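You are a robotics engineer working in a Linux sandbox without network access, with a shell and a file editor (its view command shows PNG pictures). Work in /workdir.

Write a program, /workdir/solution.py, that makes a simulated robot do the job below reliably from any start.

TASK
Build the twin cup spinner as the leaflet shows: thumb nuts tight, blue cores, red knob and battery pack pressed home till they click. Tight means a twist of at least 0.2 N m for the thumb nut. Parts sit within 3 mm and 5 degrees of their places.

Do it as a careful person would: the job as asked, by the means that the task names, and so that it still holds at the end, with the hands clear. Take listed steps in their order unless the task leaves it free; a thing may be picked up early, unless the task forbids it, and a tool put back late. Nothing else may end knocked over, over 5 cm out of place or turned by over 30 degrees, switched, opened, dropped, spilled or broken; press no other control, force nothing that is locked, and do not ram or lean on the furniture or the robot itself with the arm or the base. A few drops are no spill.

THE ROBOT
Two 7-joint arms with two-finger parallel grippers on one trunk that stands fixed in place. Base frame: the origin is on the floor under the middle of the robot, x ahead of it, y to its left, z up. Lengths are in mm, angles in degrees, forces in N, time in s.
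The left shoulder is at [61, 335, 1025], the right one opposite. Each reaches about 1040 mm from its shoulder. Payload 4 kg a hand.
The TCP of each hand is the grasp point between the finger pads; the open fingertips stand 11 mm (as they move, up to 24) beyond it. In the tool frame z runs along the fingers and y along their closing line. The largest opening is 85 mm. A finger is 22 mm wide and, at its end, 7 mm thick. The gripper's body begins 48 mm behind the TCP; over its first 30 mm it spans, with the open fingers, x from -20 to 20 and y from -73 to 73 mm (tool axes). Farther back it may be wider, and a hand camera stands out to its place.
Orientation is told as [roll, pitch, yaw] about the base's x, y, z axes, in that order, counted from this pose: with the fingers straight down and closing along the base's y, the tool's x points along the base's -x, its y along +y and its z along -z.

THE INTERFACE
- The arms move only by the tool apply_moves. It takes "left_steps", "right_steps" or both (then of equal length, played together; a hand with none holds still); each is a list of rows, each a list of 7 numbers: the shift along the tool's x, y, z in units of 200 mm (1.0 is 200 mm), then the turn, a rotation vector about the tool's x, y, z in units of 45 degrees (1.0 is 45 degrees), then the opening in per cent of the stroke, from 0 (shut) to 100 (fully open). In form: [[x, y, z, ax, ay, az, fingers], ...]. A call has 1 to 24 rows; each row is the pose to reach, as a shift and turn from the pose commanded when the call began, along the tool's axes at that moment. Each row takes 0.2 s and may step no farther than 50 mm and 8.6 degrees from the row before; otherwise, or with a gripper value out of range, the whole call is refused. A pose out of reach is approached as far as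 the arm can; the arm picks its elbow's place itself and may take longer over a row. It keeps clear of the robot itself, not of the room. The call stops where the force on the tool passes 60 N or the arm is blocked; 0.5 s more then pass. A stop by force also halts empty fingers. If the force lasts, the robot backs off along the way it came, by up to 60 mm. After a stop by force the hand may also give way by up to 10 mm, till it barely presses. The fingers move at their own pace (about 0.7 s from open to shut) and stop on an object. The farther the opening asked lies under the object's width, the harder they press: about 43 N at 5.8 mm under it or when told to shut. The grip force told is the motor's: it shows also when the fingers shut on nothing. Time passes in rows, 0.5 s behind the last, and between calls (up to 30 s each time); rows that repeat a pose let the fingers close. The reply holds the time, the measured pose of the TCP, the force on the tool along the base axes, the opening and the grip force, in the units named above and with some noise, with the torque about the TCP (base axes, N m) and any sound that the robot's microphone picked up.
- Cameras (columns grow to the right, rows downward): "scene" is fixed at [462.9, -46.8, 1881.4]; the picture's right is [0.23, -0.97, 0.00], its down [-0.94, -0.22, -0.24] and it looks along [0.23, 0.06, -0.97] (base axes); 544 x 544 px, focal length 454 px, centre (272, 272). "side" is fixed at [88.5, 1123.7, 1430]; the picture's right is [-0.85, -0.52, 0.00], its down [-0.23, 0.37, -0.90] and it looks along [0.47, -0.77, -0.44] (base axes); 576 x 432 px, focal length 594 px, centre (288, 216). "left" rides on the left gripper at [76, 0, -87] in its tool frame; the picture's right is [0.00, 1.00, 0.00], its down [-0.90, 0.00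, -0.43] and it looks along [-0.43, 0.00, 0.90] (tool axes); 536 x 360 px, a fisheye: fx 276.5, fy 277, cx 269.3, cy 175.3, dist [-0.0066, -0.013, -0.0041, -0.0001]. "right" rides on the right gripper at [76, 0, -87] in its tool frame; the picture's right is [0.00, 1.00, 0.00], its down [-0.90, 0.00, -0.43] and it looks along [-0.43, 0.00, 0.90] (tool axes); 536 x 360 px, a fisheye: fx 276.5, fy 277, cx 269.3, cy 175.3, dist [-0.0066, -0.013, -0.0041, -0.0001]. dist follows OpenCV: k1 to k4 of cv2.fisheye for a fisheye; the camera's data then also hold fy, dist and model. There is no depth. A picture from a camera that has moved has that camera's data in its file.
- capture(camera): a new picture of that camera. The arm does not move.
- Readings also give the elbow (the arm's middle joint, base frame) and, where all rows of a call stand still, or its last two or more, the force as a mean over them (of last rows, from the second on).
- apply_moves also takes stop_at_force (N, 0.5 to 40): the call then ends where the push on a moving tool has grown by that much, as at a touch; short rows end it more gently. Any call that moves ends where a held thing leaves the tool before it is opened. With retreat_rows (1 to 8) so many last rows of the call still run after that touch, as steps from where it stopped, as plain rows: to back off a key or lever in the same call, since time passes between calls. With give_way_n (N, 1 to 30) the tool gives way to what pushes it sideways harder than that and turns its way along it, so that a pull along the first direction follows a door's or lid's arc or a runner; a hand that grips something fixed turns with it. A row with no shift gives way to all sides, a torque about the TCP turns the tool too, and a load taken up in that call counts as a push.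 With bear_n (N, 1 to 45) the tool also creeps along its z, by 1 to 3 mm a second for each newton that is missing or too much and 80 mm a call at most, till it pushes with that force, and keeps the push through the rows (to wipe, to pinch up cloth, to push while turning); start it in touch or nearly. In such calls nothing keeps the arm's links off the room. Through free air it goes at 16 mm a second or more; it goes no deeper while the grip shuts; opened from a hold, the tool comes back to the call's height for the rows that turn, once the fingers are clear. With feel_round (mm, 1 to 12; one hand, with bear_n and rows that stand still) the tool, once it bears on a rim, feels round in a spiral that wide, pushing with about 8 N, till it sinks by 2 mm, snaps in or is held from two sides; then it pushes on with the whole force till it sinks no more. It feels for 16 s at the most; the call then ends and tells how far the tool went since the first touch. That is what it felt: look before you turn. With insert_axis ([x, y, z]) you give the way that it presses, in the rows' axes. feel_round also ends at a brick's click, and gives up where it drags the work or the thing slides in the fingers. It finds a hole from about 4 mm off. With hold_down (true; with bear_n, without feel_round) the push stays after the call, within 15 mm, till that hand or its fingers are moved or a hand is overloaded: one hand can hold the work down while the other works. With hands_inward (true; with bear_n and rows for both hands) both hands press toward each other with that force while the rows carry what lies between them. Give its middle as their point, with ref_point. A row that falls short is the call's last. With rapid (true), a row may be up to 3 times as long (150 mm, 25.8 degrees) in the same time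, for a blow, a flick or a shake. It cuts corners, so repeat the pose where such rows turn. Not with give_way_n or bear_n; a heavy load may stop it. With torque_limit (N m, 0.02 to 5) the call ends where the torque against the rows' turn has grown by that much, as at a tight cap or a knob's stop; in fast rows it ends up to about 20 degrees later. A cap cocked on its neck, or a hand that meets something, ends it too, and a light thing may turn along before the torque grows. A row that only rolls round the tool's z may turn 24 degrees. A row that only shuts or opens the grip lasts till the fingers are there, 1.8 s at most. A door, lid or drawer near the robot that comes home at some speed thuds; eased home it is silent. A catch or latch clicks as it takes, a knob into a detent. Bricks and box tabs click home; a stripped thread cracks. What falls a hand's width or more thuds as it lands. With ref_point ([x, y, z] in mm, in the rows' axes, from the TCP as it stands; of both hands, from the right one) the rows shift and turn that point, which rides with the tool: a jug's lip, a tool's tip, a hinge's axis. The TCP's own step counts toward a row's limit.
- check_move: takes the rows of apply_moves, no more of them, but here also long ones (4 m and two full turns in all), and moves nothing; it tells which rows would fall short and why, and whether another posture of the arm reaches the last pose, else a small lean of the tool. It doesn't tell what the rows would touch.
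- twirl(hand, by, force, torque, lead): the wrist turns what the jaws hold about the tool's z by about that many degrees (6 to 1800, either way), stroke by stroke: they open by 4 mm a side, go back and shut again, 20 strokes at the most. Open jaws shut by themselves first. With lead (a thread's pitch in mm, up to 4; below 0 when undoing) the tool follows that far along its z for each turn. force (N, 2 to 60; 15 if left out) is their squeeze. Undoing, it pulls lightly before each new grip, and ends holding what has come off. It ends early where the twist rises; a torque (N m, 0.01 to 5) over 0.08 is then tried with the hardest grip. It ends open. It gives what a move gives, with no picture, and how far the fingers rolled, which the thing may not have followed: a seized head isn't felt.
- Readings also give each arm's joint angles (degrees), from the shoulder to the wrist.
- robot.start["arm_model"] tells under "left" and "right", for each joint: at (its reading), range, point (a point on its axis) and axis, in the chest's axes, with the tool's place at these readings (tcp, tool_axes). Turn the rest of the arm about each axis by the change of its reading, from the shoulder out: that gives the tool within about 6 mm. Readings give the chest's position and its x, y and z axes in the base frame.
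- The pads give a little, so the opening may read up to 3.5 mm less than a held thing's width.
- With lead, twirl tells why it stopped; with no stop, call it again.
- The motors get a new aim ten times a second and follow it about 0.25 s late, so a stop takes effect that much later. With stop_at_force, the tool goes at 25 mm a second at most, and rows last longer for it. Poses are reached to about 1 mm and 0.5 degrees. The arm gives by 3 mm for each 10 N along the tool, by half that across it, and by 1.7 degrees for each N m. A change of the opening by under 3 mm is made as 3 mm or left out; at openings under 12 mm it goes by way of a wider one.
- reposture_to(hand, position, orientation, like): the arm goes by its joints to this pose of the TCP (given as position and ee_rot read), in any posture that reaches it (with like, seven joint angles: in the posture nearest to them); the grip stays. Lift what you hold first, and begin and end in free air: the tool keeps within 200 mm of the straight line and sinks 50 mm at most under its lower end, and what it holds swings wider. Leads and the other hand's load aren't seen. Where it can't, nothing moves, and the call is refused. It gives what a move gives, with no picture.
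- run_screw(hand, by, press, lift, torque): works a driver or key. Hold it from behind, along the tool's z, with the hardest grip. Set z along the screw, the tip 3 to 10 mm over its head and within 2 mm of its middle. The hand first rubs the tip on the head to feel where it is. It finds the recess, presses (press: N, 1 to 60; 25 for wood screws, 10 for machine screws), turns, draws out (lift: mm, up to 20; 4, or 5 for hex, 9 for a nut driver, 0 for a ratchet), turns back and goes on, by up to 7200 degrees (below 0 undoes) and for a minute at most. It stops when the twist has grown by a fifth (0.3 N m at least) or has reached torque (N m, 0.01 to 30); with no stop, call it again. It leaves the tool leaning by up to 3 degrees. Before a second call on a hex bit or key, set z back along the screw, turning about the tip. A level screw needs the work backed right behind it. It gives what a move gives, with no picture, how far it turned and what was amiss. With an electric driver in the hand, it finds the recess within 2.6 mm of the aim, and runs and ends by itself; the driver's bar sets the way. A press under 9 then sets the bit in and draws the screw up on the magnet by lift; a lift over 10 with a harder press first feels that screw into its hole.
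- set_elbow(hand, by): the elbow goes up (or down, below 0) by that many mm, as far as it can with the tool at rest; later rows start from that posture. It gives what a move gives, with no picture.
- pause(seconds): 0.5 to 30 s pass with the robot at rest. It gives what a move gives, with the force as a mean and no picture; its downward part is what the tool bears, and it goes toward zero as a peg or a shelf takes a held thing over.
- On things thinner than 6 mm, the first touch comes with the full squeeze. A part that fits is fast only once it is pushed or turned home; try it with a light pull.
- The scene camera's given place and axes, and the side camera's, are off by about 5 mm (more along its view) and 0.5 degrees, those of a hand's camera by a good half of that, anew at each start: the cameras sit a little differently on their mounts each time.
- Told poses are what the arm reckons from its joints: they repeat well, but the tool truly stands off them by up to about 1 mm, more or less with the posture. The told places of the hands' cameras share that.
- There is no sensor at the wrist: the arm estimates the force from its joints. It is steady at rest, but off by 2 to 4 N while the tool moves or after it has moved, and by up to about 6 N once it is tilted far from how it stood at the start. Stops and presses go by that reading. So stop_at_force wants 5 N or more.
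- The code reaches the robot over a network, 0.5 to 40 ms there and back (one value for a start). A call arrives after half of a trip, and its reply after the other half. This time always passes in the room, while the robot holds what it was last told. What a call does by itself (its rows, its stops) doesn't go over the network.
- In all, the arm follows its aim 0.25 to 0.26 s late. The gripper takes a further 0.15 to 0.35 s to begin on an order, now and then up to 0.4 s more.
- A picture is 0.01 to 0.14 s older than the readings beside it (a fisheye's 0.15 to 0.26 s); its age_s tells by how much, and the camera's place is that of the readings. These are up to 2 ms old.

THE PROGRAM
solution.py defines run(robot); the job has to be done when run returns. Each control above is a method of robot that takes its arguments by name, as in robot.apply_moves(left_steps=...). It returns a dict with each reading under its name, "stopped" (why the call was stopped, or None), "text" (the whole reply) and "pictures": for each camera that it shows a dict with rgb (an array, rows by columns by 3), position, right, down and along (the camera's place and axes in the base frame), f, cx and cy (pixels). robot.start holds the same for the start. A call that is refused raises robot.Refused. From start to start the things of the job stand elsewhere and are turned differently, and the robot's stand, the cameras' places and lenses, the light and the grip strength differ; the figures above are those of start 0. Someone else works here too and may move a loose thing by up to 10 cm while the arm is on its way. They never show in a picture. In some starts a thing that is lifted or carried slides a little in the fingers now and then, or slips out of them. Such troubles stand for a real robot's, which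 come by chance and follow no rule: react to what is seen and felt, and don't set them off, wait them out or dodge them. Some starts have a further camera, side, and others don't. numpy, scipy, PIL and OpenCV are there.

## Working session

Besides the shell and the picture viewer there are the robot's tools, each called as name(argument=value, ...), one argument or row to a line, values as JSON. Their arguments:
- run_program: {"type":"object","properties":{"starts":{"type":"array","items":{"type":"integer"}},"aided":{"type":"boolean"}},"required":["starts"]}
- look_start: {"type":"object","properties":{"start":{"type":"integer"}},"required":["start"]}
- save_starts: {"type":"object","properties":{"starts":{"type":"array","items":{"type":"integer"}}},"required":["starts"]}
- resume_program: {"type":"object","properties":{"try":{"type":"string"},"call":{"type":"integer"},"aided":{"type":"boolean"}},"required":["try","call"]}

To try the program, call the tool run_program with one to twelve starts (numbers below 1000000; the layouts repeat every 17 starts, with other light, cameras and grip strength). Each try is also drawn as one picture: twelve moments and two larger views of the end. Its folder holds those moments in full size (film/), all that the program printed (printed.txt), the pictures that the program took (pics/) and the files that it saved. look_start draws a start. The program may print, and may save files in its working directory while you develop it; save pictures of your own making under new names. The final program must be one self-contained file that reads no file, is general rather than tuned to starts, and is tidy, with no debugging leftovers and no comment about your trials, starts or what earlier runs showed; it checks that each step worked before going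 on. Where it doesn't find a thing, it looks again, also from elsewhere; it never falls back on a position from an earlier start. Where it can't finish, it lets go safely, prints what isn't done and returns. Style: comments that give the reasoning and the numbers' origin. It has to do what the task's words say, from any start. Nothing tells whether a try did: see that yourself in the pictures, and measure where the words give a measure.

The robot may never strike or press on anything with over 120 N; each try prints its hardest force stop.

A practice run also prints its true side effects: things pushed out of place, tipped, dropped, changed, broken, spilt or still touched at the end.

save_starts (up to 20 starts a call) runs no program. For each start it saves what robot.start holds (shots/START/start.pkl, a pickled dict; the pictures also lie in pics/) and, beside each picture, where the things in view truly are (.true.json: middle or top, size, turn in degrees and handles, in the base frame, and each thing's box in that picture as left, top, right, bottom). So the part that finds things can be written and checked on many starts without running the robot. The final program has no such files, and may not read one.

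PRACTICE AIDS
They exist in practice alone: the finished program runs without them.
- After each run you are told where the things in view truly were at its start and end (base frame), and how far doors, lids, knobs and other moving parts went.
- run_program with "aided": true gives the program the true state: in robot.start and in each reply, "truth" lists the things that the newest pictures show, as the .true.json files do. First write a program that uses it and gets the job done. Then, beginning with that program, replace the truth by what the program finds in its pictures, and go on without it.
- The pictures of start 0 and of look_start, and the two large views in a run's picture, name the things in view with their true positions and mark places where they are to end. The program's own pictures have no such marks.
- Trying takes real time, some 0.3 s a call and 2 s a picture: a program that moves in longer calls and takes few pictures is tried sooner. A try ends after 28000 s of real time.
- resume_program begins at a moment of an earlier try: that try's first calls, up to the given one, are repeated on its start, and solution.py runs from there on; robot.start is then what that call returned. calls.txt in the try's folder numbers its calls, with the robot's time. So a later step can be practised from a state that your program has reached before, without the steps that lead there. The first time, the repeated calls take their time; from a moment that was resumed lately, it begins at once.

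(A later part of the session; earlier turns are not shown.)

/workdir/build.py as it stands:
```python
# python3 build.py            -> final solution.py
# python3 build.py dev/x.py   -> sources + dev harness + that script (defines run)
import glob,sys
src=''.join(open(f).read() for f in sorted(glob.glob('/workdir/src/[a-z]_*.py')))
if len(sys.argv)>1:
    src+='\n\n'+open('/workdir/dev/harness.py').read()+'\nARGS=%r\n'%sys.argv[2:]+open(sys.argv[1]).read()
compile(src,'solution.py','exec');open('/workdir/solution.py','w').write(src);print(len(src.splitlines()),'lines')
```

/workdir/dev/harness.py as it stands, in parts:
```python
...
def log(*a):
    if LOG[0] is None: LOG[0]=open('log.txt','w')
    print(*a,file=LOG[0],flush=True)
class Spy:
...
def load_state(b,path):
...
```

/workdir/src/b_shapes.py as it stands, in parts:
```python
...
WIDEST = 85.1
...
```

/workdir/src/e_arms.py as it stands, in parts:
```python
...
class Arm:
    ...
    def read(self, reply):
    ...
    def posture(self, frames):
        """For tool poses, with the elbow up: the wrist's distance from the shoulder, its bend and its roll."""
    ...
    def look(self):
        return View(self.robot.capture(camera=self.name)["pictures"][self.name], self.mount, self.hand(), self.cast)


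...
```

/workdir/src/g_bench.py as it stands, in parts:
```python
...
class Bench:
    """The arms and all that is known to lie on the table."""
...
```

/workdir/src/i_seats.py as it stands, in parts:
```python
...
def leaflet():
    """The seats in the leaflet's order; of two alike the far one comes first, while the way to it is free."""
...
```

```bash
cd /workdir && cat src/g_bench.py src/h_base.py src/i_seats.py
```

```text
# ---------------------------------------------------------------- the bench: what lies where, and getting about

# The hand camera is set at 25 degrees to the fingers, so with this lean it looks straight down.
LOOKING_DOWN = tool_axes(0, -25 * Y)
SURVEY = {"left": (450, 270, 90), "right": (-400, -225, -50)}


class Bench:
    """The arms and all that is known to lie on the table."""

    def __init__(self, robot):
        self.robot = robot
        self.arms = self.left, self.right = Arm(robot, "left"), Arm(robot, "right")
        self.scenery, self.loose = [], []
        self.work = []  # the plate, its fittings and the parts fitted so far
        self.clutter = np.zeros((0, 3))
        self.calibrated = False

    @property
    def known(self):
        return self.scenery + self.work + self.loose

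    def others(self, *parts):
        return [body for body in self.known if body not in parts]

    @property
    def base(self):
        return self.work[0].frame

    def set_base(self, frame):
        """Sets the work flat on the table at the frame's place and bearing."""
        change = pose([*frame[:2, 3], TABLE_TOP + PLATE_THICKNESS], yaw=bearing(frame[:3, 0])) @ inverse(self.base)
        for body in self.work:
            body.frame = change @ body.frame

    def ceiling(self):
        """The height above which the way is free: 14 mm over the guard, the tallest part, or whatever is taller."""
        held = [arm.load for arm in self.arms]
        return 14 + max([TABLE_TOP + 113] + [highest(body) for body in self.work + self.loose if body not in held])

    def raised(self, arm, frame):
        """The tool pose, lifted as far as it takes to bring the hand and its load above the ceiling."""
        low = lowest(Body("hand", hand_shape(round(min(arm.width, arm.opening)), True), frame))
        if arm.load:
            low = min(low, lowest(arm.load.at(frame @ arm.load_pose)))
        return shifted(frame, Z * max(self.ceiling() - low, 0))

    def rise(self, arm):
        if self.raised(arm, arm.frame)[2, 3] > arm.place[2] + 2:
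            arm.move(self.raised(arm, arm.frame), pace=25)

    def travel(self, arm, goal, beside=False):
        """Goes to the ceiling over the goal. The other arm makes way first, unless this one is to work beside it."""
        if not beside:
            self.park(self.left if arm is self.right else self.right)
        self.rise(arm)
        poses = [self.raised(arm, frame) for frame in arm.way(self.raised(arm, goal))]
        drive({arm: poses + poses[-1:]})

    def park(self, arm):
        spot = pose([470, 370 * arm.side, 960], FINGERS_DOWN)
        if length(arm.place - spot[:3, 3]) > 30:
            self.travel(arm, spot, beside=True)

    def take_posture(self):
        """Elbows up, which keeps them off the walls, and wrists in the middle of their roll."""
        for arm in self.arms:
            arm.read(self.robot.reposture_to(hand=arm.name, position=[470, 370 * arm.side, 960],
                                             orientation=[0, 0, 179.9], like=[0, 20, 0, 90, 0, 70, 0]))

    def picture_table(self, offset):
        """Views of the whole table from both hands, a list for each, with the colour casts taken out."""
        cameras = []
        for arm in self.arms:
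            arm.opening, sideways, views = WIDEST, SURVEY[arm.name], []
            for x, y in [(710, y) for y in sideways] + [(560, y) for y in sideways[::-1]]:
                self.travel(arm, pose(np.add([x, y, 920], offset), LOOKING_DOWN))
                views.append(arm.look())
            arm.cast = np.median(np.vstack([view.table_hues() for view in views]), axis=0) - TABLE_TINT
            for view in views:
                view.cast = arm.cast
            cameras.append(views)
        return cameras

    def survey(self, wanted, offset=(0, 0, 0), anyhow=False):
        """Finds the table, the trays, the base and the wanted kinds of part; with anyhow, however they lie."""
        cameras = self.picture_table(offset)
        views = sum(cameras, [])
        for camera in () if self.calibrated else cameras:
            seat_on_pads(camera)
        table = find_table(views)
        trays = find_boards("tray", 2, views, table)
        self.work = find_work(self.work or [Body(kind, SHAPES[kind], np.eye(4)) for kind in ("plate", "base")], views, table)
        mounts = calibrate(cameras, [self.work] + [[tray] for tray in trays], [table] + trays + self.work)
        if not self.calibrated:
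            self.left.mount, self.right.mount = mounts
            self.calibrated = True
        # A wall may stand at the table's end, which is some 345 mm from a tray's middle.
        walls = [Body("wall", blocks(([0, 0, 0], [1200, 500 * side, 2000])),
                      pose([0, side * (max(side * tray.place[1] for tray in trays) + 335), 0])) for side in (-1, 1)]
        self.scenery = [table] + trays + walls + [self.moved_along(body, trays) for body in self.scenery if body.kind == "cradle"]
        self.loose = [part for part in self.loose if self.still_there(part, views)]
        for kind in LOOKS:
            for _ in range(wanted.count(kind) - sum(part.kind == kind for part in self.loose)):
                part = find(kind, views, self.known)
                if anyhow and (part is None or support(part, facing(views, part, self.known), self.known) < 0.7):
                    part = find(kind, views, self.known, anyhow=True) or part
                if part:
                    part.views = facing(views, part, self.known)
                    self.loose.append(part)
                    self.note_cradle(part)
        self.clutter = find_clutter(views, self.known)

    def moved_along(self, cradle, trays):
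        """The cradle, moved as its tray has been since the last survey."""
        old = min((body for body in self.scenery if body.kind == "tray"), key=lambda tray: length(tray.place - cradle.place))
        new = min(trays, key=lambda tray: length(tray.place - old.place))
        return cradle.at(nearest_twin("tray", new.frame, old.frame) @ inverse(old.frame) @ cradle.frame)

    def still_there(self, part, views):
        part.views = facing(views, part, self.known)
        lean = 0 if is_level(part) else 2
        refine([part], part.views, self.others(part), [2, 2, 0.3, lean, lean, 2])
        return support(part, part.views, self.known) > 0.62

    def note_cradle(self, part):
        above = lowest(part) - ground(part.centre[None], self.known)[0]
        if part.kind in CRADLES and abs(above - LOOKS[part.kind].cradle) < 3:
            self.scenery = [body for body in self.scenery if body.kind != "cradle" or body.gap(part.skin) > 1]
            self.scenery.append(Body("cradle", CRADLES[part.kind], part.frame))

    def review(self, part, views):
        """Fits a loose part to fresh close views. Older ones help to tell how it lies."""
        others = self.others(part)
        seen = settle(part, views + part.views[:2], others) if len(views) == 1 else part.at(part.frame)
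        lean = 0 if is_level(seen) else 2
        refine([seen], views, others, [4, 4, 0.3, lean, lean, 3], [[4, 4, 0, 0, 0, 1]])
        if support(seen, views[-1:], others) < 0.5:
            raise Trouble(f"the {part.kind} is not where it was seen")
        part.frame = seen.frame

    def sight_work(self, view, extras=()):
        """Fits the work to a view, and with it the bodies in extras, each by its own freedom.

        The work's height and tilt are left a little free to take up the arm's own error in this posture.
        """
        self.set_base(self.base)
        whole = Freedom([5, 5, 0.8, 0.12, 0.12, 2], self.work, [self.base] * len(self.work))
        pairs = [(view, body) for body in self.work]
        search(pairs, whole, [5, 5, 0, 0, 0, 1.5], self.known)
        fit(pairs, [whole], self.known, (3, 2))
        fit(pairs + [(view, thing) for extra in extras for thing, _ in extra.members if thing not in self.work],
            [whole, *extras], self.known, (2, 1.5))
        if joint_support(self.work, [view], self.known) < 0.42:
            raise Trouble("the base is not where it was seen")

    def sight_load(self, arm, view):
        """Fits the held part to a view. It can slide and swing between the pads, and hardly move across them."""
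        pads, others, options = arm.frame @ pose(Z * (tip_reach(arm.width) - 10)), self.others(arm.load), []
        # Mostly it is where it was taken; a slip has to show clearly before it is believed.
        for give, span, par in ((1, 0, 0.45), (4, 4, 0.55), (10, 12, 0.6)):
            part = arm.load.at(arm.load.frame)
            slip = Freedom([give, 0.3, give, 0.4, 1.3 * give, 0.5], [part], [pads])
            search([(view, part)], slip, [span, 0, span, 0, 1.3 * span, 0], others)
            fit([(view, part)], [slip], others)
            options.append((evidence(part, [view], others, par), support(part, [view], others), part))
        _, proof, part = max(options, key=lambda option: option[0])
        if proof < 0.45:
            raise Trouble(f"the {part.kind} is not seen in the hand")
        arm.load.frame, arm.load_pose = part.frame, inverse(arm.frame) @ part.frame

    def close_in(self, arm, goal):
        """The last stretch to a grip, slowly and ready to stop."""
        arm.feel(arm.way(goal, pace=6), stop_at_force=10)
        if length(arm.place - goal[:3, 3]) > 3.5:
            raise Trouble("the fingers met something on their way in")
        if arm.reply["stopped"]:
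            arm.move(backed(arm.frame, 1.5))

    def take(self, part, plan):
        """Picks the part up. Returns False if it lies so much otherwise than thought that it needs a new plan."""
        arm, thought = plan.arm, part.at(part.frame)
        arm.opening = WIDEST
        self.travel(arm, backed(part.frame @ plan.grip, STANDOFF))
        views = [arm.look()]
        self.review(part, views)
        part.frame = nearest_twin(part.kind, part.frame, thought.frame)
        if length(part.centre - thought.centre) > 5 or length(turn_vector(inverse(part.frame) @ thought.frame)) > 8:
            part.views = views + part.views[:1]
            return False
        arm.opening = plan.take_opening
        arm.move(backed(part.frame @ plan.grip, STANDOFF), pace=BRISK, rest=1)
        self.review(part, views + [arm.look()])
        self.close_in(arm, part.frame @ plan.grip)
        arm.grip(0)
        if not plan.width - 4 < arm.width < plan.width + 2:
            raise Trouble(f"the fingers closed on {arm.width:.0f} mm, which is not the {part.kind}")
        arm.load, arm.load_pose, arm.load_origin = part, inverse(plan.grip), part.frame
        arm.move(shifted(arm.frame, 15 * Z), pace=5)
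        return True

    def let_go(self, arm, opening):
        """Opens the fingers a little and draws them out along their length."""
        arm.load = None
        arm.grip(opening)
        arm.move(backed(arm.frame, STANDOFF), pace=10)

    def set_down(self, arm, goal, opening):
        """Stands the held part down at goal, by touch."""
        part = arm.load
        self.travel(arm, goal @ inverse(arm.load_pose))
        self.sight_load(arm, arm.look())
        tool = nearest_twin(part.kind, goal, part.frame) @ inverse(arm.load_pose)
        arm.move(shifted(tool, 25 * Z), pace=BRISK)
        arm.feel(arm.way(shifted(tool, 4 * Z), pace=6) + [shifted(tool, z * Z) for z in spread(-3, 3, 1)[::-1]],
                 stop_at_force=6)
        self.let_go(arm, opening)
        part.frame, part.views = lowered(part, self.known).frame if LOOKS[part.kind].cradle == 0 else part.frame, []


def is_level(body):
    return np.abs(body.frame[2, :3]).max() > 0.9999


def nearest_twin(kind, frame, like):
    """Among the poses that a part can't tell from frame, the one turned least from like."""
    if kind in ROUND:
        old, new = like[:3, ROUND[kind]], frame[:3, ROUND[kind]]
        return pose(frame[:3, 3], turn(unit(np.cross(old, new)) * angle_between(old, new)) @ like[:3, :3])
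    return min(twins(kind, frame), key=lambda twin: length(turn_vector(inverse(twin) @ like)))


# ---------------------------------------------------------------- drawing the base within reach

def surroundings(bench):
    return np.vstack([body.skin for body in bench.scenery + bench.loose if body.kind not in ("table", "wall")])


def home_of_base(bench):
    """Where both arms can stand upright over the work: at the table's edge, its motor end toward the right tray."""
    x, points = bench.scenery[0].place[0] + 102, surroundings(bench)
    spots = [pose([x, y, TABLE_TOP + PLATE_THICKNESS], yaw=-90) for y in spread(-160, 200, 3)]
    return max(spots, key=lambda spot: bench.work[0].at(spot).gap(points, 20) - 0.05 * abs(spot[1, 3] - 15))


def base_path(bench, goal):
    """Poses from the base's place to goal. It slides, on a curve if need be, and is lifted only over what is in the way."""
    start, points = bench.base, surroundings(bench)
    shift, yaw = goal[:3, 3] - start[:3, 3], wrapped(bearing(goal[:3, 0]) - bearing(start[:3, 0]))
    shares = spread(0, 1, 1 / (3 + max(length(shift) / 8, abs(yaw) / 3)))
    shares = (shares + (1 - np.cos(np.pi * shares)) / 2) / 2
    least, options = min(3, *(bench.work[0].at(end).gap(points) - 0.5 for end in (start, goal))), []
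    for lift, bow in itertools.product((0, 13, 28, 45), (0, 15, -15, 30, -30, 50, -50)):
        path = [pose(start[:3, 3] + shift * t + Y * bow * np.sin(np.pi * t) + Z * lift,
                     yaw=bearing(start[:3, 0]) + yaw * t) for t in shares]
        heights = spread(-lift, 0, 3)[:-1]
        path = [shifted(path[0], z * Z) for z in heights] + path + [shifted(path[-1], z * Z) for z in heights[::-1]]
        options.append((min(bench.work[0].at(frame).gap(points, 4) for frame in path), path))
        if options[-1][0] >= least:
            break
    return max(options, key=lambda option: option[0])[1]


def plan_base_grips(bench, path):
    """A grip for each hand, on two studs across the base or on their nuts, that lasts along the path."""
    samples = np.array(path[::4] + path[-1:])
    room, options = Room(bench.known), {}
    for arm, x, y in itertools.product(bench.arms, BLOCK_X, (-STUD_Y, STUD_Y)):
        nuts = [body for body in bench.work if body.kind == "nut" and length(carry(bench.base, [x, y, BAR_TOP]) - body.place) < 9]
        frames, widths, costs = grips("nut" if nuts else "stud")
        frames = pose([x, y, BAR_TOP if nuts else 0]) @ frames
        keep = frames[:, 2, 2] < -0.7
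        frames, costs = frames[keep], costs[keep] + arm.effort(samples[:, None] @ frames[keep]).max(0)
        for end in (path[0], path[-1]):
            costs += 0.2 * arm.effort(pose(70 * Z) @ end @ frames, 7)
        clear = Room([body for body in room.bodies if body not in nuts and body.kind != "base"])
        options[arm, x, y] = list(itertools.islice(
            ((costs[n], frames[n], widths[0]) for n in np.argsort(costs)[:150:3]
             if np.isfinite(costs[n]) and clear.around(bench.base @ frames[n], widths[0] + 20) > 1.5), 14))
    pairs = [(left[0] + right[0], left, right)
             for x, y in itertools.product(BLOCK_X, (-STUD_Y, STUD_Y))
             for left in options[bench.left, x, y] for right in options[bench.right, sum(BLOCK_X) - x, -y]]
    for _, (_, left, left_width), (_, right, right_width) in sorted(pairs, key=lambda pair: pair[0]):
        apart = backed(samples @ left, HAND)[:, 1, 3] - backed(samples @ right, HAND)[:, 1, 3]
        hands = [Body("hand", hand_shape(45, True), frame) for frame in (left, right)]
        if apart.min() > 130 and hands[0].gap(hands[1].skin, 40) > 35:
            return {bench.left: (left, left_width), bench.right: (right, right_width)}
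    return None


def bring_base(bench):
    """Slides the base to its home with both hands, in more than one go if the wrists can't follow all the way."""
    for _ in range(5):
        home = home_of_base(bench)
        off = inverse(home) @ bench.base
        if abs(off[0, 3]) < 12 and abs(off[1, 3]) < 7 and abs(bearing(off[:3, 0])) < 4:
            return
        whole = base_path(bench, home)
        for share in (1, 0.7, 0.45, 0.25):
            stop = whole[int(share * (len(whole) - 1))]
            path = whole if share == 1 else base_path(bench, shifted(stop, Z * (home[2, 3] - stop[2, 3])))
            holds = plan_base_grips(bench, path)
            if holds:
                break
        else:
            raise Trouble("the hands can't get hold of the base")
        for arm, (grip, width) in holds.items():
            arm.opening = WIDEST
            bench.travel(arm, backed(bench.base @ grip, STANDOFF), beside=arm is bench.right)
            bench.sight_work(arm.look())
            arm.opening = width + 20
            arm.move(backed(bench.base @ grip, STANDOFF), pace=BRISK)
            bench.close_in(arm, bench.base @ grip)
        for arm in holds:
            arm.opening = 0
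        drive({arm: [arm.frame] for arm in holds})
        if any(abs(arm.width + 1 - width) > 3.5 for arm, (_, width) in holds.items()):
            raise Trouble("a hand missed the base")
        drive({arm: [frame @ inverse(path[0]) @ arm.frame for frame in path] for arm in holds})
        bench.set_base(path[-1] @ inverse(path[0]) @ bench.base)
        for arm, (_, width) in holds.items():
            arm.opening = width + 20
        drive({arm: [arm.frame] for arm in holds})
        drive({arm: arm.way(backed(arm.frame, STANDOFF), pace=10) for arm in holds})
        for arm in holds:
            bench.rise(arm)
            arm.opening = WIDEST
        bench.travel(bench.left, pose(home[:3, 3] + [-30, 0, 165], LOOKING_DOWN))
        bench.sight_work(bench.left.look())
    raise Trouble("the base won't come to its place")


# ---------------------------------------------------------------- where the parts go

class Seat:
    """A part's place, on the base or on a host part; the way in to it; and how far short of it the part engages."""

    def __init__(self, kind, place, entry, way=-Z, host=None, clicks=False, most_lean=30, short=0.0):
        self.kind, self.place, self.entry, self.way, self.host = kind, place, entry, way, host
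        self.clicks, self.most_lean, self.short = clicks, most_lean, short
        self.part = None

    def frame(self, bench):
        if self.host:
            return nearest_twin(self.host.kind, self.host.part.frame, bench.base) @ pose(self.place)
        return bench.base @ pose(self.place)

    def direction(self, bench):
        return self.frame(bench)[:3, :3] @ self.way

    def play(self, bench):
        """What a host can do on its own: an arbor has 2 mm of end play, and all else under 1 mm."""
        if not self.host:
            return []
        part = self.host.part
        sigma = [2, 0.4, 0.2, 0, 0.2, 0.4] if part.kind == "arbor" else [0.5, 0.5, 0.3, 0, 0, 1]
        return [Freedom(sigma, [part], [pose(part.place, bench.base[:3, :3])])]

    def tool(self, bench, arm, back=0.0):
        """The tool pose that has the arm's load in line with this seat and back mm short of it."""
        goal = nearest_twin(self.kind, self.frame(bench), arm.load.frame)
        return shifted(goal, -back * self.direction(bench)) @ inverse(arm.load_pose)

    def left_to_go(self, bench, part):
        return (self.frame(bench)[:3, 3] - part.place) @ self.direction(bench)


def leaflet():
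    """The seats in the leaflet's order; of two alike the far one comes first, while the way to it is free."""
    sides = (1, -1)
    arbors = [Seat("arbor", (ARBOR_X, side * ARBOR_Y, ARBOR_Z), 20) for side in sides]
    motor = Seat("motor", (MOTOR_X, 0, 0), 17)
    return [
        *(Seat("pan", (PAN_X, side * ARBOR_Y, 0), 2.8) for side in sides),
        *(Seat("block", (x, 0, 0), STUD_TOP) for x in BLOCK_X),
        *arbors,
        *(Seat("bar", (x, 0, BLOCK_TOP), STUD_TOP - BLOCK_TOP) for x in BLOCK_X),
        *(Seat("nut", (x, side * STUD_Y, BAR_TOP), STUD_TOP - BAR_TOP, most_lean=1) for x in BLOCK_X for side in sides),
        *(Seat("gear", (84, 0, 0), ARBOR_HALF - 84, -X, arbor) for arbor in arbors),
        *(Seat("core", (-76, 0, 0), ARBOR_HALF - 76, X, arbor, clicks=True) for arbor in arbors),
        Seat("battery", (*BATTERY_XY, 0), SOCKET_TOP, clicks=True),
        motor,
        Seat("knob", (0, 0, MOTOR_TOP), 11.4, host=motor, clicks=True),
        Seat("guard", (GUARD_X, 0, 0), 16),
    ]


HOVER = 16.0  # The part is first lined up this far before it engages.
```

```bash
cd /workdir && cat src/j_fetching.py src/k_fitting.py dev/harness.py dev/job.py dev/nut.py lg.sh t6.py
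```

```text
# ---------------------------------------------------------------- getting a part into a grip that serves

def plan_fitting(bench, seat, part, others):
    way = seat.direction(bench)
    # A part that goes on sideways hides its seat unless the camera is ahead of it.
    return plan_carry(part, twins(seat.kind, seat.frame(bench)), bench.arms, others, bench.ceiling(),
                      -way * (seat.entry + HOVER), seat.most_lean, 2 * way * [1, 1, 0])


def free_spots(bench, part, rest, room, toward, on_plate):
    """Places where the part can stand flat with room all round, nearest to toward first; each a list of poses."""
    boards = [body for body in bench.known if body.kind in ("tray", "plate")]
    taken = [body.skin for body in bench.others(part, *boards) if body.kind not in ("table", "wall")]
    tree = cKDTree(np.vstack(taken + [bench.clutter])[:, :2])
    front = bench.scenery[0].place[0]
    grid = np.stack(np.meshgrid(spread(front + 40, 840, 12), spread(-540, 540, 12), [0]), -1).reshape(-1, 3)
    grid[:, 2] = ground(grid, boards)
    grid = grid[on_plate | (grid[:, 2] < TABLE_TOP + 12)]
    grid = grid[np.argsort(np.linalg.norm((grid - toward)[:, :2], axis=1))]
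    models, fits = [], []
    for yaw in range(0, 360, 30):
        model = part.at(pose(axes=turn(Z * yaw) @ rest))
        model.frame = shifted(model.frame, -model.centre * [1, 1, 0] - lowest(model) * Z)
        outline = np.unique(np.rint(model.skin[:, :2] / 12), axis=0) * 12
        feet = (grid[:, None] + np.pad(outline + 6 * unit(outline), [(0, 0), (0, 1)])).reshape(-1, 3)
        good = (ground(feet, boards) == feet[:, 2]) & (feet[:, 0] > front + 15)
        good[good] = tree.query(feet[good, :2], distance_upper_bound=room)[0] > room
        models.append(model)
        fits.append(good.reshape(len(grid), -1).all(1))
    fits, offered = np.array(fits).T, []
    for place, fit_at in zip(grid[fits.any(1)], fits[fits.any(1)]):
        if all(length(place - other) > 35 for other in offered):
            offered.append(place)
            yield [shifted(model.frame, place) for model, good in zip(models, fit_at) if good]


def resting_places(bench, part, rest, room, toward, on_plate):
    """Like free_spots; but a part that would roll away goes into an empty cradle."""
    if rest is UPRIGHT and ROUND.get(part.kind) == 0:
        for cradle in bench.scenery:
            if cradle.shape is CRADLES[part.kind] and all(cradle.gap(other.skin) > 3 for other in bench.loose if other is not part):
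                yield twins(part.kind, cradle.frame)
    else:
        yield from itertools.islice(free_spots(bench, part, rest, room, toward, on_plate), 25)


def plan_regrip(bench, seat, part):
    """A way to stand the part upright where a hand can take it anew for its seat, or else to turn it partway."""
    others, toward, options = bench.others(part), seat.frame(bench)[:3, 3], []
    for goals in resting_places(bench, part, UPRIGHT, 22, toward, True):
        second = plan_fitting(bench, seat, part.at(goals[0]), others)
        first = second and plan_carry(part, goals, bench.arms, others, bench.ceiling(), 20 * Z)
        if first:
            options.append((first.cost + second.cost, first))
        if len(options) == 4:
            break
    if options:
        return min(options, key=lambda option: option[0])[1]
    for rest in LOOKS[part.kind].rests[1:]:
        if angle_between(rest[2], part.frame[2, :3]) > 45 and rest[2, 2] > -0.5:
            for goals in itertools.islice(resting_places(bench, part, rest, 45, part.place, False), 4):
                first = plan_carry(part, goals, bench.arms, others, bench.ceiling(), 20 * Z)
                if first:
                    return first
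    return None


def plan_clearing(bench, part, can_do):
    """A neighbour that keeps the hand from doing something with the part, and a plan to set it aside."""
    for other in sorted(bench.loose, key=lambda body: body.gap(part.skin, 90)):
        if other is not part and other.gap(part.skin, 90) < 90 and can_do(bench.others(part, other)):
            for goals in resting_places(bench, other, UPRIGHT, 65, other.place, False):
                goals = [goal for goal in goals if other.at(goal).gap(part.skin, 90) >= 90]
                plan = goals and plan_carry(other, goals, bench.arms, bench.others(other), bench.ceiling(), 20 * Z)
                if plan:
                    return other, plan
    return None


def next_carry(bench, seat):
    """The next part to take, the plan for it, and whether that ends in the seat."""
    parts = [part for part in bench.loose if part.kind == seat.kind]
    direct = [(part, plan_fitting(bench, seat, part, bench.others(part)), True) for part in parts]
    if any(plan for _, plan, _ in direct):
        return min((option for option in direct if option[1]), key=lambda option: option[1].cost)

    def can_lift(part, others):
        return plan_carry(part, [shifted(part.frame, 5 * Z)], bench.arms, others, bench.ceiling())

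    for part in parts:
        plan = can_lift(part, bench.others(part)) and plan_regrip(bench, seat, part)
        if plan:
            return part, plan, False
    for part in parts:
        clearing = (plan_clearing(bench, part, lambda others: plan_fitting(bench, seat, part, others))
                    or plan_clearing(bench, part, lambda others: can_lift(part, others)))
        if clearing:
            return *clearing, False
    raise Trouble(f"no grip on the {seat.kind} serves" if parts else f"no {seat.kind} is to be seen")


def fetch(bench, seat):
    """Takes up a part for the seat in a grip that serves to fit it."""
    for _ in range(8):
        part, plan, final = next_carry(bench, seat)
        if bench.take(part, plan):
            if final:
                return plan
            bench.set_down(plan.arm, plan.goal, plan.release_opening)
    raise Trouble(f"the {seat.kind} could not be taken")


# ---------------------------------------------------------------- fitting one part

def line_up(bench, arm, seat):
    """Brings the load to just before its seat, by what the hand's camera shows of both.

    Each step goes the way that the part will, so that the joints' friction lags alike and drops out.
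    """
    for back in (HOVER, HOVER / 2):
        arm.move(seat.tool(bench, arm, seat.entry + back), pace=BRISK, rest=1)
        view = arm.look()
        bench.sight_work(view, seat.play(bench))
        bench.sight_load(arm, view)
    arm.move(seat.tool(bench, arm, seat.entry + 3), pace=3)


def slide_home(bench, arm, seat, force=8):
    """Feeds the load along its way till it is home or held up; slowly where it engages and where it lands."""
    here = seat.left_to_go(bench, arm.load)
    backs, end = [here], seat.short - 3
    while backs[-1] > end and len(backs) < 25:
        slow = backs[-1] > seat.entry - 3 or backs[-1] < seat.short + 6
        backs.append(backs[-1] - (1.5 if slow else 5))
    arm.feel([seat.tool(bench, arm, back) for back in backs[1:]], stop_at_force=force)
    if backs[-1] > end and not arm.reply["stopped"]:
        return slide_home(bench, arm, seat, force)
    return seat.left_to_go(bench, arm.load)


def feel_for_seat(bench, arm, seat, force=10):
    """Rubs the load round on the rim that holds it up, till it drops in."""
    axis = arm.frame[:3, :3].T @ seat.direction(bench)
    arm.feel([arm.frame], bear_n=force, feel_round=3, insert_axis=axis.tolist())


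def fit_part(bench, seat):
    plan = fetch(bench, seat)
    arm, part = plan.arm, plan.arm.load
    bench.travel(arm, shifted(plan.goal, -(seat.entry + HOVER) * seat.direction(bench)) @ plan.grip)
    line_up(bench, arm, seat)
    left = slide_home(bench, arm, seat)
    if left > seat.entry - 1.5:
        feel_for_seat(bench, arm, seat)
        left = seat.left_to_go(bench, arm.load)
    log('left to go', left)
    if left > seat.short + 2:
        raise Trouble(f"the {seat.kind} is held up {left:.1f} mm short")
    bench.let_go(arm, plan.release_opening)
    accept(bench, arm, seat, part)


def accept(bench, arm, seat, part):
    """Looks whether the part sits in its place, and if so counts it to the work."""
    arm.opening = WIDEST
    arm.move(bench.raised(arm, arm.frame), pace=25, rest=2)
    view = arm.look()
    bench.sight_work(view, seat.play(bench))
    goal = part.frame = nearest_twin(seat.kind, seat.frame(bench), part.frame)
    refine([part], [view], bench.others(part), [2, 2, 2, 1.5, 1.5, 2], [[3, 3, 0, 0, 0, 0]])
    log('accept', seat.kind, dif(goal, part.frame), sup([part], view, bench))
    part.frame = goal
    bench.loose.remove(part)
    bench.work.append(part)
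    seat.part = part
import pickle,time,os,traceback
np.set_printoptions(precision=2,suppress=True,linewidth=220)
LOG=[None]
def log(*a):
    if LOG[0] is None: LOG[0]=open('log.txt','w')
    print(*a,file=LOG[0],flush=True)
class Spy:
    def __init__(s,r): s.r=r;s.start=r.start;s.Refused=r.Refused;s.n=0;s.t=0;s.t0=time.time()
    def __getattr__(s,name):
        def call(**k):
            try: o=getattr(s.r,name)(**k)
            except s.Refused as e: log('REFUSED',name,e);raise
            s.n+=1;s.t=o.get('time',s.t)
            if name=='capture': return o
            hs=[h for h in ('left','right') if h+'_steps' in k or k.get('hand')==h]
            opt={a:b for a,b in k.items() if not a.endswith('_steps')}
            for h in hs:
                if h+'_position' in o: log(f'  #{s.n} t{s.t:.0f} {name if name!="apply_moves" else len(k[h+"_steps"])} {h[0]}',opt or '',*o[h+'_position'],'|',*o[h+'_ee_rot'],'F',*o[h+'_wrist_force'],'w',o[h+'_gripper_width'],(o['stopped'] or '').replace("the commanded pose now lies on the row's line, as far along as the tool got",'').replace('the force on the tool changed by as much as was asked','FORCE'))
            extra=[l for l in o['text'].split('\n') if l and l.split(':')[0] not in o or l.startswith('sound')]
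            extra+=[f'{a}: {b}' for a,b in o.items() if a not in s.start and a not in ('pictures',)]
            extra=[e for e in extra if 'joints allow' not in e and 'mean force' not in e and e!=o.get('stopped')]
            if extra: log('     >>',extra)
            return o
        return call
NV=[0]
_look=Arm.look
def look(s):
    pic=s.robot.capture(camera=s.name)['pictures'][s.name];NV[0]+=1
    v=View(pic,s.mount,s.hand(),s.cast);v.n=NV[0]
    J=globals().get('JOB')
    pickle.dump((pic,s.frame[:3,3],s.frame[:3,:3],s.width,dict(arm=s.name,mount=s.mount,cast=s.cast,known=[(b.kind,b.frame) for b in J.known] if J else [])),open('v%03d.pkl'%NV[0],'wb'))
    log('  view',NV[0],s.name)
    return v
Arm.look=look
_look2=Arm.look
def look2(s):
    v=_look2(s);v.path=os.path.abspath('v%03d.pkl'%NV[0]);return v
Arm.look=look2
def pf(f): return '%s y%.1f t%.1f'%(f[:3,3],bearing(f[:3,0]),angle_between(f[:3,2],Z))
def save_state(b,tag):
    def body(x): return (x.kind,x.frame,[k for k,c in CRADLES.items() if c is x.shape] or (x.low,x.high),[(v.path,v.frame,v.cast) for v in x.views])
    st=dict(n=b.robot.n,clutter=b.clutter,seats=[b.work.index(s.part) if s.part in b.work else None for s in globals().get('SEATS',[])],scenery=[body(x) for x in b.scenery],work=[body(x) for x in b.work],loose=[body(x) for x in b.loose],arms=[(a.mount,a.cast,a.opening) for a in b.arms])
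    pickle.dump(st,open(f'state_{tag}.pkl','wb'));log(f'=== STATE {tag} call {b.robot.n} t {b.robot.t:.0f} real {time.time()-b.robot.t0:.0f}')
def load_state(b,path):
    st=pickle.load(open(path,'rb'));cache={}
    def view(p,f,c):
        if p not in cache:
            pic,pp,R,w,_=pickle.load(open(p,'rb'));v=View(pic,hand=Body('hand',hand_shape(round(w)),pose(pp,R)),cast=c);v.frame=f;v.path=p;cache[p]=v
        return cache[p]
    def body(k,f,sh,vs):
        x=Body(k,SHAPES[k] if k in SHAPES else CRADLES[sh[0]] if k=='cradle' else blocks(sh),f);x.views=[view(*v) for v in vs];return x
    b.scenery,b.work,b.loose=([body(*x) for x in st[k]] for k in ('scenery','work','loose'));b.calibrated=True
    for a,(m,c,o) in zip(b.arms,st['arms']): a.mount,a.cast,a.opening=m,c,o
    b.robot.n=st['n'];b.clutter=st.get('clutter',b.clutter)
    for s,i in zip(globals().get('SEATS',[]),st.get('seats',[])): s.part=None if i is None else b.work[i]
def wrap(cls,name,before=None,after=None):
    f=getattr(cls,name) if cls else globals()[name]
    def g(*a,**k):
        pre=before(*a,**k) if before else None;t=time.process_time()
        try: r=f(*a,**k)
        except Trouble as e: log('TROUBLE in',name,e);raise
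        if after: after(pre,r,time.process_time()-t,*a,**k)
        return r
    if cls: setattr(cls,name,g)
    else: globals()[name]=g
def dif(a,b): d=inverse(a)@b;return '%s %s'%(d[:3,3],turn_vector(d))
def sup(bs,v,b):
    h=np.concatenate([edge_hits(x,[v],b.known) for x in bs]);return '%.2f/%d'%(h.sum()/(len(h)+8),len(h))
wrap(Bench,'review',lambda b,p,v:p.frame,lambda pre,r,t,b,p,v:log('review',p.kind,pf(p.frame),'moved',dif(pre,p.frame),sup([p],v[-1],b),'%.1fs'%t))
wrap(Bench,'sight_work',lambda b,v,*a:b.base,lambda pre,r,t,b,v,*a:log('work',pf(b.base),'moved',dif(pre,b.base),sup(b.work,v,b),'%.1fs'%t))
wrap(Bench,'sight_load',lambda b,a,v:a.load_pose,lambda pre,r,t,b,a,v:log('load',a.load.kind,'moved (tool axes)',a.load_pose[:3,3]-pre[:3,3],turn_vector(a.load_pose@inverse(pre)),sup([a.load],v,b),'%.1fs'%t))
wrap(Bench,'survey',None,lambda pre,r,t,b,*a,**k:log('survey %.0fs base'%t,pf(b.base),*['\n   %s %s'%(p.kind,pf(p.frame)) for p in b.loose]))
def show_plan(pre,p,t,part,*a,**k):
    if p is None: log('plan',part.kind,'NONE %.1fs'%t);return
    f=lambda g:'lean %.0f roll %.0f far %.0f'%(length(lean_and_roll(g)[0]),lean_and_roll(g)[1],p.arm.posture(g)[0])
    log('plan',part.kind,p.arm.name,'cost %.1f w %.1f open %.0f/%.0f'%(p.cost,p.width,p.take_opening,p.release_opening),'at',carry(p.grip,Z*tip_reach(p.width)),'|',f(part.frame@p.grip),'|',f(p.goal@p.grip),'%.1fs'%t)
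wrap(None,'plan_carry',None,show_plan)
wrap(None,'base_path',None,lambda pre,r,t,b,g:log('base path',len(r),'lift',max(f[2,3] for f in r)-756.3,'to',pf(r[-1]),'%.1fs'%t))
wrap(None,'plan_base_grips',None,lambda pre,r,t,b,path:log('base grips',r and [(a.name,g[:3,3],[(round(length(lean_and_roll(e@g)[0])),round(lean_and_roll(e@g)[1]),round(float(a.posture(e@g)[0]))) for e in (path[0],path[-1])]) for a,(g,w) in r.items()],'%.1fs'%t))
ALL=[k for k,l in LOOKS.items() for _ in range(l.count)]
def run(robot):
    global JOB,SEATS
    b=JOB=Bench(Spy(robot));SEATS=leaflet()
    try:
        if ARGS[0]!='-': load_state(b,'/workdir/runs/'+ARGS[0])
        else:
            b.take_posture();b.survey(ALL);save_state(b,'survey')
            bring_base(b);save_state(b,'base')
        for n,s in enumerate(SEATS[:int(ARGS[1])]):
            if s.part: continue
            log('--- seat',n,s.kind);fit_part(b,s);save_state(b,f'{n}')
    except Exception: log(traceback.format_exc());print(traceback.format_exc())
def run(robot):
    global JOB,SEATS
    b=JOB=Bench(Spy(robot));SEATS=leaflet()
    try:
        load_state(b,'/workdir/runs/'+ARGS[0])
        seat=SEATS[8]
        try: plan=fetch(b,seat)
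        except Trouble:
            b.survey([s.kind for s in SEATS if not s.part]);save_state(b,'again');plan=fetch(b,seat)
        arm=plan.arm
        b.travel(arm, shifted(plan.goal, -(seat.entry + HOVER) * seat.direction(b)) @ plan.grip)
        line_up(b,arm,seat);log('left',slide_home(b,arm,seat,5));arm.look()
        for k in range(2):
            arm.feel([arm.frame@pose(yaw=15*(i+1)) for i in range(4)],bear_n=6);log('left',seat.left_to_go(b,arm.load),arm.reply['left_wrist_torque'])
        arm.look();arm.load=None
        for k in range(2):
            arm.read(b.robot.twirl(hand=arm.name,by=720,force=15,lead=1.0,torque=0.3));arm.look()
    except Exception: log(traceback.format_exc());print(traceback.format_exc())
# compact log: lg.sh run [from-pattern]
f=$(ls -d /workdir/runs/$1*|head -1)/log.txt
grep -v -E '^  view|^review|^work|^load' $f | grep -v -E '^  #[0-9]+ t[0-9]+ [0-9]+ [lr]  .* w [0-9.]+ $' | sed -n "/${2:-.}/,\$p" | grep -v "^plan" | cut -c1-${3:-260}
# dry run of the whole plan on the surveyed layouts
from t5 import *
import t5
QUIET=[True]
def dry(k):
    b=bench(k);vs,_=cached(k);b.clutter=find_clutter(vs,b.known);b.set_base(home_of_base(b));out=[f'== {k} home y {b.base[1,3]:.0f}']
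    t5.log=lambda *a:None
    for s in leaflet():
        t=time.process_time();line=s.kind
        try:
            for _ in range(5):
                part,plan,final=next_carry(b,s);f=lambda g:'%.0f/%.0f'%(length(lean_and_roll(g)[0]),lean_and_roll(g)[1])
                line+=f' [{"" if final else part.kind+"->"+str(plan.goal[:3,3].round())} {plan.arm.name[0]} c{plan.cost:.1f} w{plan.width:.0f} {f(part.frame@plan.grip)} {f(plan.goal@plan.grip)}]'
                part.frame=plan.goal;plan.arm.frame=plan.goal@plan.grip
                if final: b.loose.remove(part);b.work.append(part);s.part=part;break
        except Trouble as e:
            line+=' TROUBLE '+str(e);s.part=Body(s.kind,SHAPES[s.kind],s.frame(b));b.work.append(s.part)
        out.append(line+' %.0fs'%(time.process_time()-t))
    print(*[l for l in out if '-v' in sys.argv or '==' in l or '->' in l or 'TROUBLE' in l or max(map(float,re.findall(r' c(-?[0-9.]+)',l)))>5],sep='\n',flush=True)
import re
if __name__=='__main__':
    for k in sys.argv[1:]:
        if k!='-v': dry(int(k))
```

```bash
cd /workdir && (git --version; ls -a; sed -n '/=== STATE again/,$p' runs/016_start0/log.txt | cut -c1-420; cat runs/016_start0/printed.txt | tail -20; tail -30 runs/016_start0/calls.txt | cut -c1-200)
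```

```text
.
..
all.sh
build.py
c1.py
c2.py
crop.py
dev
dimfit.py
dims.py
dump.py
e6
ex
geo.py
k1.py
k2.py
k3.py
k4.py
k5.py
lg.sh
lib0.py
lib1.py
m1.pkl
m1.py
m2.py
m3.py
m4.py
m5.py
off.py
pics
q1.py
q2.py
rect.py
runs
sheet.py
shots
solution.py
src
start0
sv.py
t1.py
t2.py
t3.py
t4.py
t5.py
t6.py
truth.py
v
=== STATE again call 248 t 378 real 71
plan nut left cost 1.2 w 25.3 open 39/33 at [-0.   0.   5.5] | lean 0 roll 14 far 541 | lean 0 roll -21 far 688 0.8s
plan nut left cost 1.3 w 25.3 open 39/33 at [ 0.  -0.   5.5] | lean 0 roll -29 far 525 | lean 0 roll -51 far 688 0.8s
plan nut left cost 1.3 w 25.3 open 39/33 at [-0.  -0.   5.5] | lean 0 roll 35 far 528 | lean 0 roll -1 far 688 0.8s
plan nut left cost 1.2 w 25.3 open 39/33 at [-0.  -0.   5.5] | lean 0 roll -12 far 576 | lean 0 roll -31 far 688 0.8s
  #249 t394 5 r  470.3 -369.7 960.3 | -0.1 0.0 -179.9 F -0.7 1.3 -1.0 w 85.1 
  #250 t396 6 l  632.8 309.3 877.6 | 0.0 0.0 168.2 F 0.8 1.1 -0.4 w 85.1 
  view 15 left
review nut [632.81 309.91 748.05] y-81.7 t0.0 moved [ 0.03  0.01 -0.06] [-0.  0.  0.] 0.71/83 0.1s
  #252 t398 6 l  633.0 309.5 813.0 | 0.1 0.0 168.3 F 0.9 1.4 1.1 w 39.5 
  view 16 left
review nut [632.82 309.71 748.09] y-81.7 t0.0 moved [ 0.2  -0.02  0.04] [-0.  0.  0.] 0.78/89 0.0s
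  #254 t400 6 l {'stop_at_force': 10} 632.3 309.8 777.1 | 0.1 -0.1 168.3 F 1.7 1.2 0.3 w 39.5 
  #255 t401 1 l  632.4 309.8 777.5 | 0.1 -0.1 168.3 F 2.0 1.1 0.3 w 25.5 
  #256 t402 4 l  632.5 309.3 792.5 | 0.1 -0.1 168.3 F 1.7 0.3 0.3 w 25.5 
  #257 t404 5 l  632.5 310.2 896.8 | 0.1 -0.1 168.3 F -1.0 0.7 -1.0 w 25.5 
  #258 t406 7 l  678.0 62.3 896.5 | 0.0 0.0 149.0 F 0.7 1.0 0.6 w 25.5 
  #259 t407 2 l  678.3 63.1 886.3 | 0.0 0.0 149.1 F 0.9 1.3 -2.3 w 25.5 
  view 17 left
work [600.86  29.23 755.71] y-91.0 t0.1 moved [ 0.08 -0.43 -0.59] [-0.04 -0.13  0.04] 0.75/975 0.3s
load nut moved (tool axes) [ 0.33 -0.02 -0.27] [ 0.01 -0.21 -0.  ] 0.77/65 0.1s
  #261 t408 2 l  677.0 63.7 877.9 | 0.4 0.3 149.1 F 0.2 2.3 -0.6 w 25.5 
  view 18 left
work [601.02  29.29 755.51] y-90.9 t0.1 moved [-0.06  0.15 -0.2 ] [0.02 0.04 0.07] 0.74/963 0.4s
load nut moved (tool axes) [ 0.17 -0.18 -0.22] [ 0.02 -0.24 -0.01] 0.77/65 0.1s
  #263 t410 3 l  677.0 63.7 871.2 | 0.0 0.7 149.1 F 0.4 0.5 -1.0 w 25.5 
  #264 t412 10 l {'stop_at_force': 5} 677.2 63.0 859.9 | 0.0 0.7 149.1 F 2.2 0.7 1.8 w 25.5 stopped in row 7 (left hand): FORCE; 
left 7.183131715288185
  view 19 left
  #266 t414 4 l {'bear_n': 6} 677.5 63.1 859.7 | 0.0 0.4 89.1 F -1.2 2.4 6.8 w 25.5 
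left 6.978397184565982 [-0.26, 0.14, 0.2]
  #267 t416 4 l {'bear_n': 6} 677.4 62.9 859.5 | -0.4 -0.2 29.1 F 0.1 2.5 6.6 w 25.5 
left 6.774512706268183 [-0.1, 0.47, 0.11]
  view 20 left
  #269 t475 twirl l {'hand': 'left', 'by': 720, 'force': 15, 'lead': 1.0, 'torque': 0.3} 677.3 62.8 858.3 | -0.3 0.2 29.2 F -1.6 2.5 -0.8 w 38.4 
     >> ['fingers rolled: 720.0', 'strokes: 5']
  view 21 left
  #271 t535 twirl l {'hand': 'left', 'by': 720, 'force': 15, 'lead': 1.0, 'torque': 0.3} 677.5 62.6 856.8 | 0.2 0.7 28.6 F 0.6 1.0 0.0 w 38.4 
     >> ['fingers rolled: 720.0', 'strokes: 5']
  view 22 left
243 375.1 s apply_moves
244 375.2 s capture
245 376.7 s apply_moves
246 376.7 s capture
247 378.3 s apply_moves
248 378.3 s capture
249 394.1 s apply_moves
250 395.8 s apply_moves
251 395.8 s capture
252 397.7 s apply_moves
253 397.7 s capture
254 399.7 s apply_moves
255 400.9 s apply_moves
256 402.2 s apply_moves
257 403.8 s apply_moves
258 405.7 s apply_moves
259 406.6 s apply_moves
260 406.7 s capture
261 408.0 s apply_moves
262 408.1 s capture
263 409.8 s apply_moves
264 411.7 s apply_moves
265 411.8 s capture
266 413.9 s apply_moves
267 416.0 s apply_moves
268 416.0 s capture
269 475.2 s twirl
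270 475.2 s capture
271 534.7 s twirl
272 534.8 s capturebash: git: command not found
```

```bash
cd /workdir && mkdir -p bak && cp -r src bak/src_0310 && cat > dev/nut2.py <<'EOF'
def run(robot):
    global JOB,SEATS
    b=JOB=Bench(Spy(robot));SEATS=leaflet()
    try:
        load_state(b,'/workdir/runs/016_start0/state_again.pkl');b.robot.n=272
        arm=b.left
        log(robot.start['arm_model']['left'])
        log(robot.start['text'])
        def roll(by,opening,**o):
            share=100*opening/WIDEST;n=int(np.ceil(abs(by)/23.5))
            r=arm.read(b.robot.apply_moves(left_steps=[[0,0,0,0,0,a/45,share] for a in np.linspace(0,by,n+1)],**o))
            log('   torque',r['left_wrist_torque'],'j7',r['left_joint angles'][6],'roll',arm.posture(arm.frame)[2],'grip',r['left_grasp_force']);return r
        j=robot.start['left_joint angles'][6];log('j7',j,arm.posture(arm.frame))
        r=roll(-60,36);log(r['text']);sign=np.sign(r['left_joint angles'][6]-j)*-1
        j=r['left_joint angles'][6]
        for k in range(4):
            r=roll(-150-sign*j,36)
            r=roll(300,22,torque_limit=0.12);j=r['left_joint angles'][6]
            if r['stopped']: log(r['text']);break
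        arm.read(b.robot.pause(seconds=1));log(arm.reply['left_wrist_torque'])
        arm.look()
        r=arm.read(b.robot.twirl(hand='left',by=120,force=15,lead=1.0,torque=0.35));log(r['text']);arm.look()
        r=arm.read(b.robot.twirl(hand='left',by=120,force=15,lead=1.0,torque=0.35));log(r['text']);arm.look()
    except Exception: log(traceback.format_exc());print(traceback.format_exc())
EOF
python3 build.py dev/nut2.py
```

```text
1982 lines
```

resume_program(
  try="016_start0",
  call=272,
)

```text
start 0: the program ran to its end; ended at 562 s after 9 calls; force stops 0; side effects: none; picture: runs/017_start0/film.png
truly, at the start (base frame, mm): spinner base middle [718.0, 40.0, 790.0], turned -89.0 degrees; pink drip pan middle [645.0, 444.0, 757.0], turned -92.0 degrees; bearing block middle [752.0, -177.0, 778.0], turned -90.0 degrees; clamp bar middle [752.0, -277.0, 762.0], turned -90.0 degrees; white arbor middle [798.0, 374.0, 771.0], turned -111.0 degrees; yellow gear middle [617.0, -184.0, 796.0], turned 92.0 degrees; pink drip pan middle [641.0, 314.0, 757.0], turned -92.0 degrees; bearing block middle [752.0, -227.0, 778.0], turned -90.0 degrees; clamp bar middle [752.0, -324.0, 762.0], turned -90.0 degrees; white arbor middle [853.0, 372.0, 771.0], turned -111.0 degrees; yellow gear middle [617.0, -249.0, 796.0], turned 92.0 degrees; spinner motor middle [617.0, -361.0, 791.0], turned -90.0 degrees; gear guard middle [754.0, -382.0, 801.0], turned -90.0 degrees; blue cup core middle [725.0, 437.0, 792.0], turned 114.0 degrees; blue cup core middle [721.0, 317.0, 792.0], turned 112.0 degrees; thumb nut middle [581.0, 471.0, 755.0], turned -92.0 degrees
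truly, at the end (base frame, mm): spinner base middle [601.0, 29.0, 790.0], turned -91.0 degrees; pink drip pan middle [558.0, 134.0, 765.0], turned -91.0 degrees; bearing block middle [602.0, 64.0, 786.0], turned -91.0 degrees; clamp bar middle [601.0, 64.0, 820.0], turned -91.0 degrees; white arbor middle [556.0, 53.0, 808.0], turned -1.0 degrees; yellow gear middle [617.0, -184.0, 796.0], turned 98.0 degrees; pink drip pan middle [648.0, 132.0, 765.0], turned -91.0 degrees; bearing block middle [600.0, -16.0, 786.0], turned -91.0 degrees; clamp bar middle [601.0, -15.0, 820.0], turned -91.0 degrees; white arbor middle [646.0, 52.0, 808.0], turned -1.0 degrees; yellow gear middle [617.0, -249.0, 796.0], turned 98.0 degrees; spinner motor middle [617.0, -361.0, 791.0], turned -90.0 degrees; gear guard middle [781.0, -467.0, 793.0], turned -90.0 degrees; blue cup core middle [725.0, 437.0, 792.0], turned 178.0 degrees; blue cup core middle [721.0, 317.0, 792.0], turned 178.0 degrees; thumb nut middle [581.0, 471.0, 755.0], turned -92.0 degrees
```

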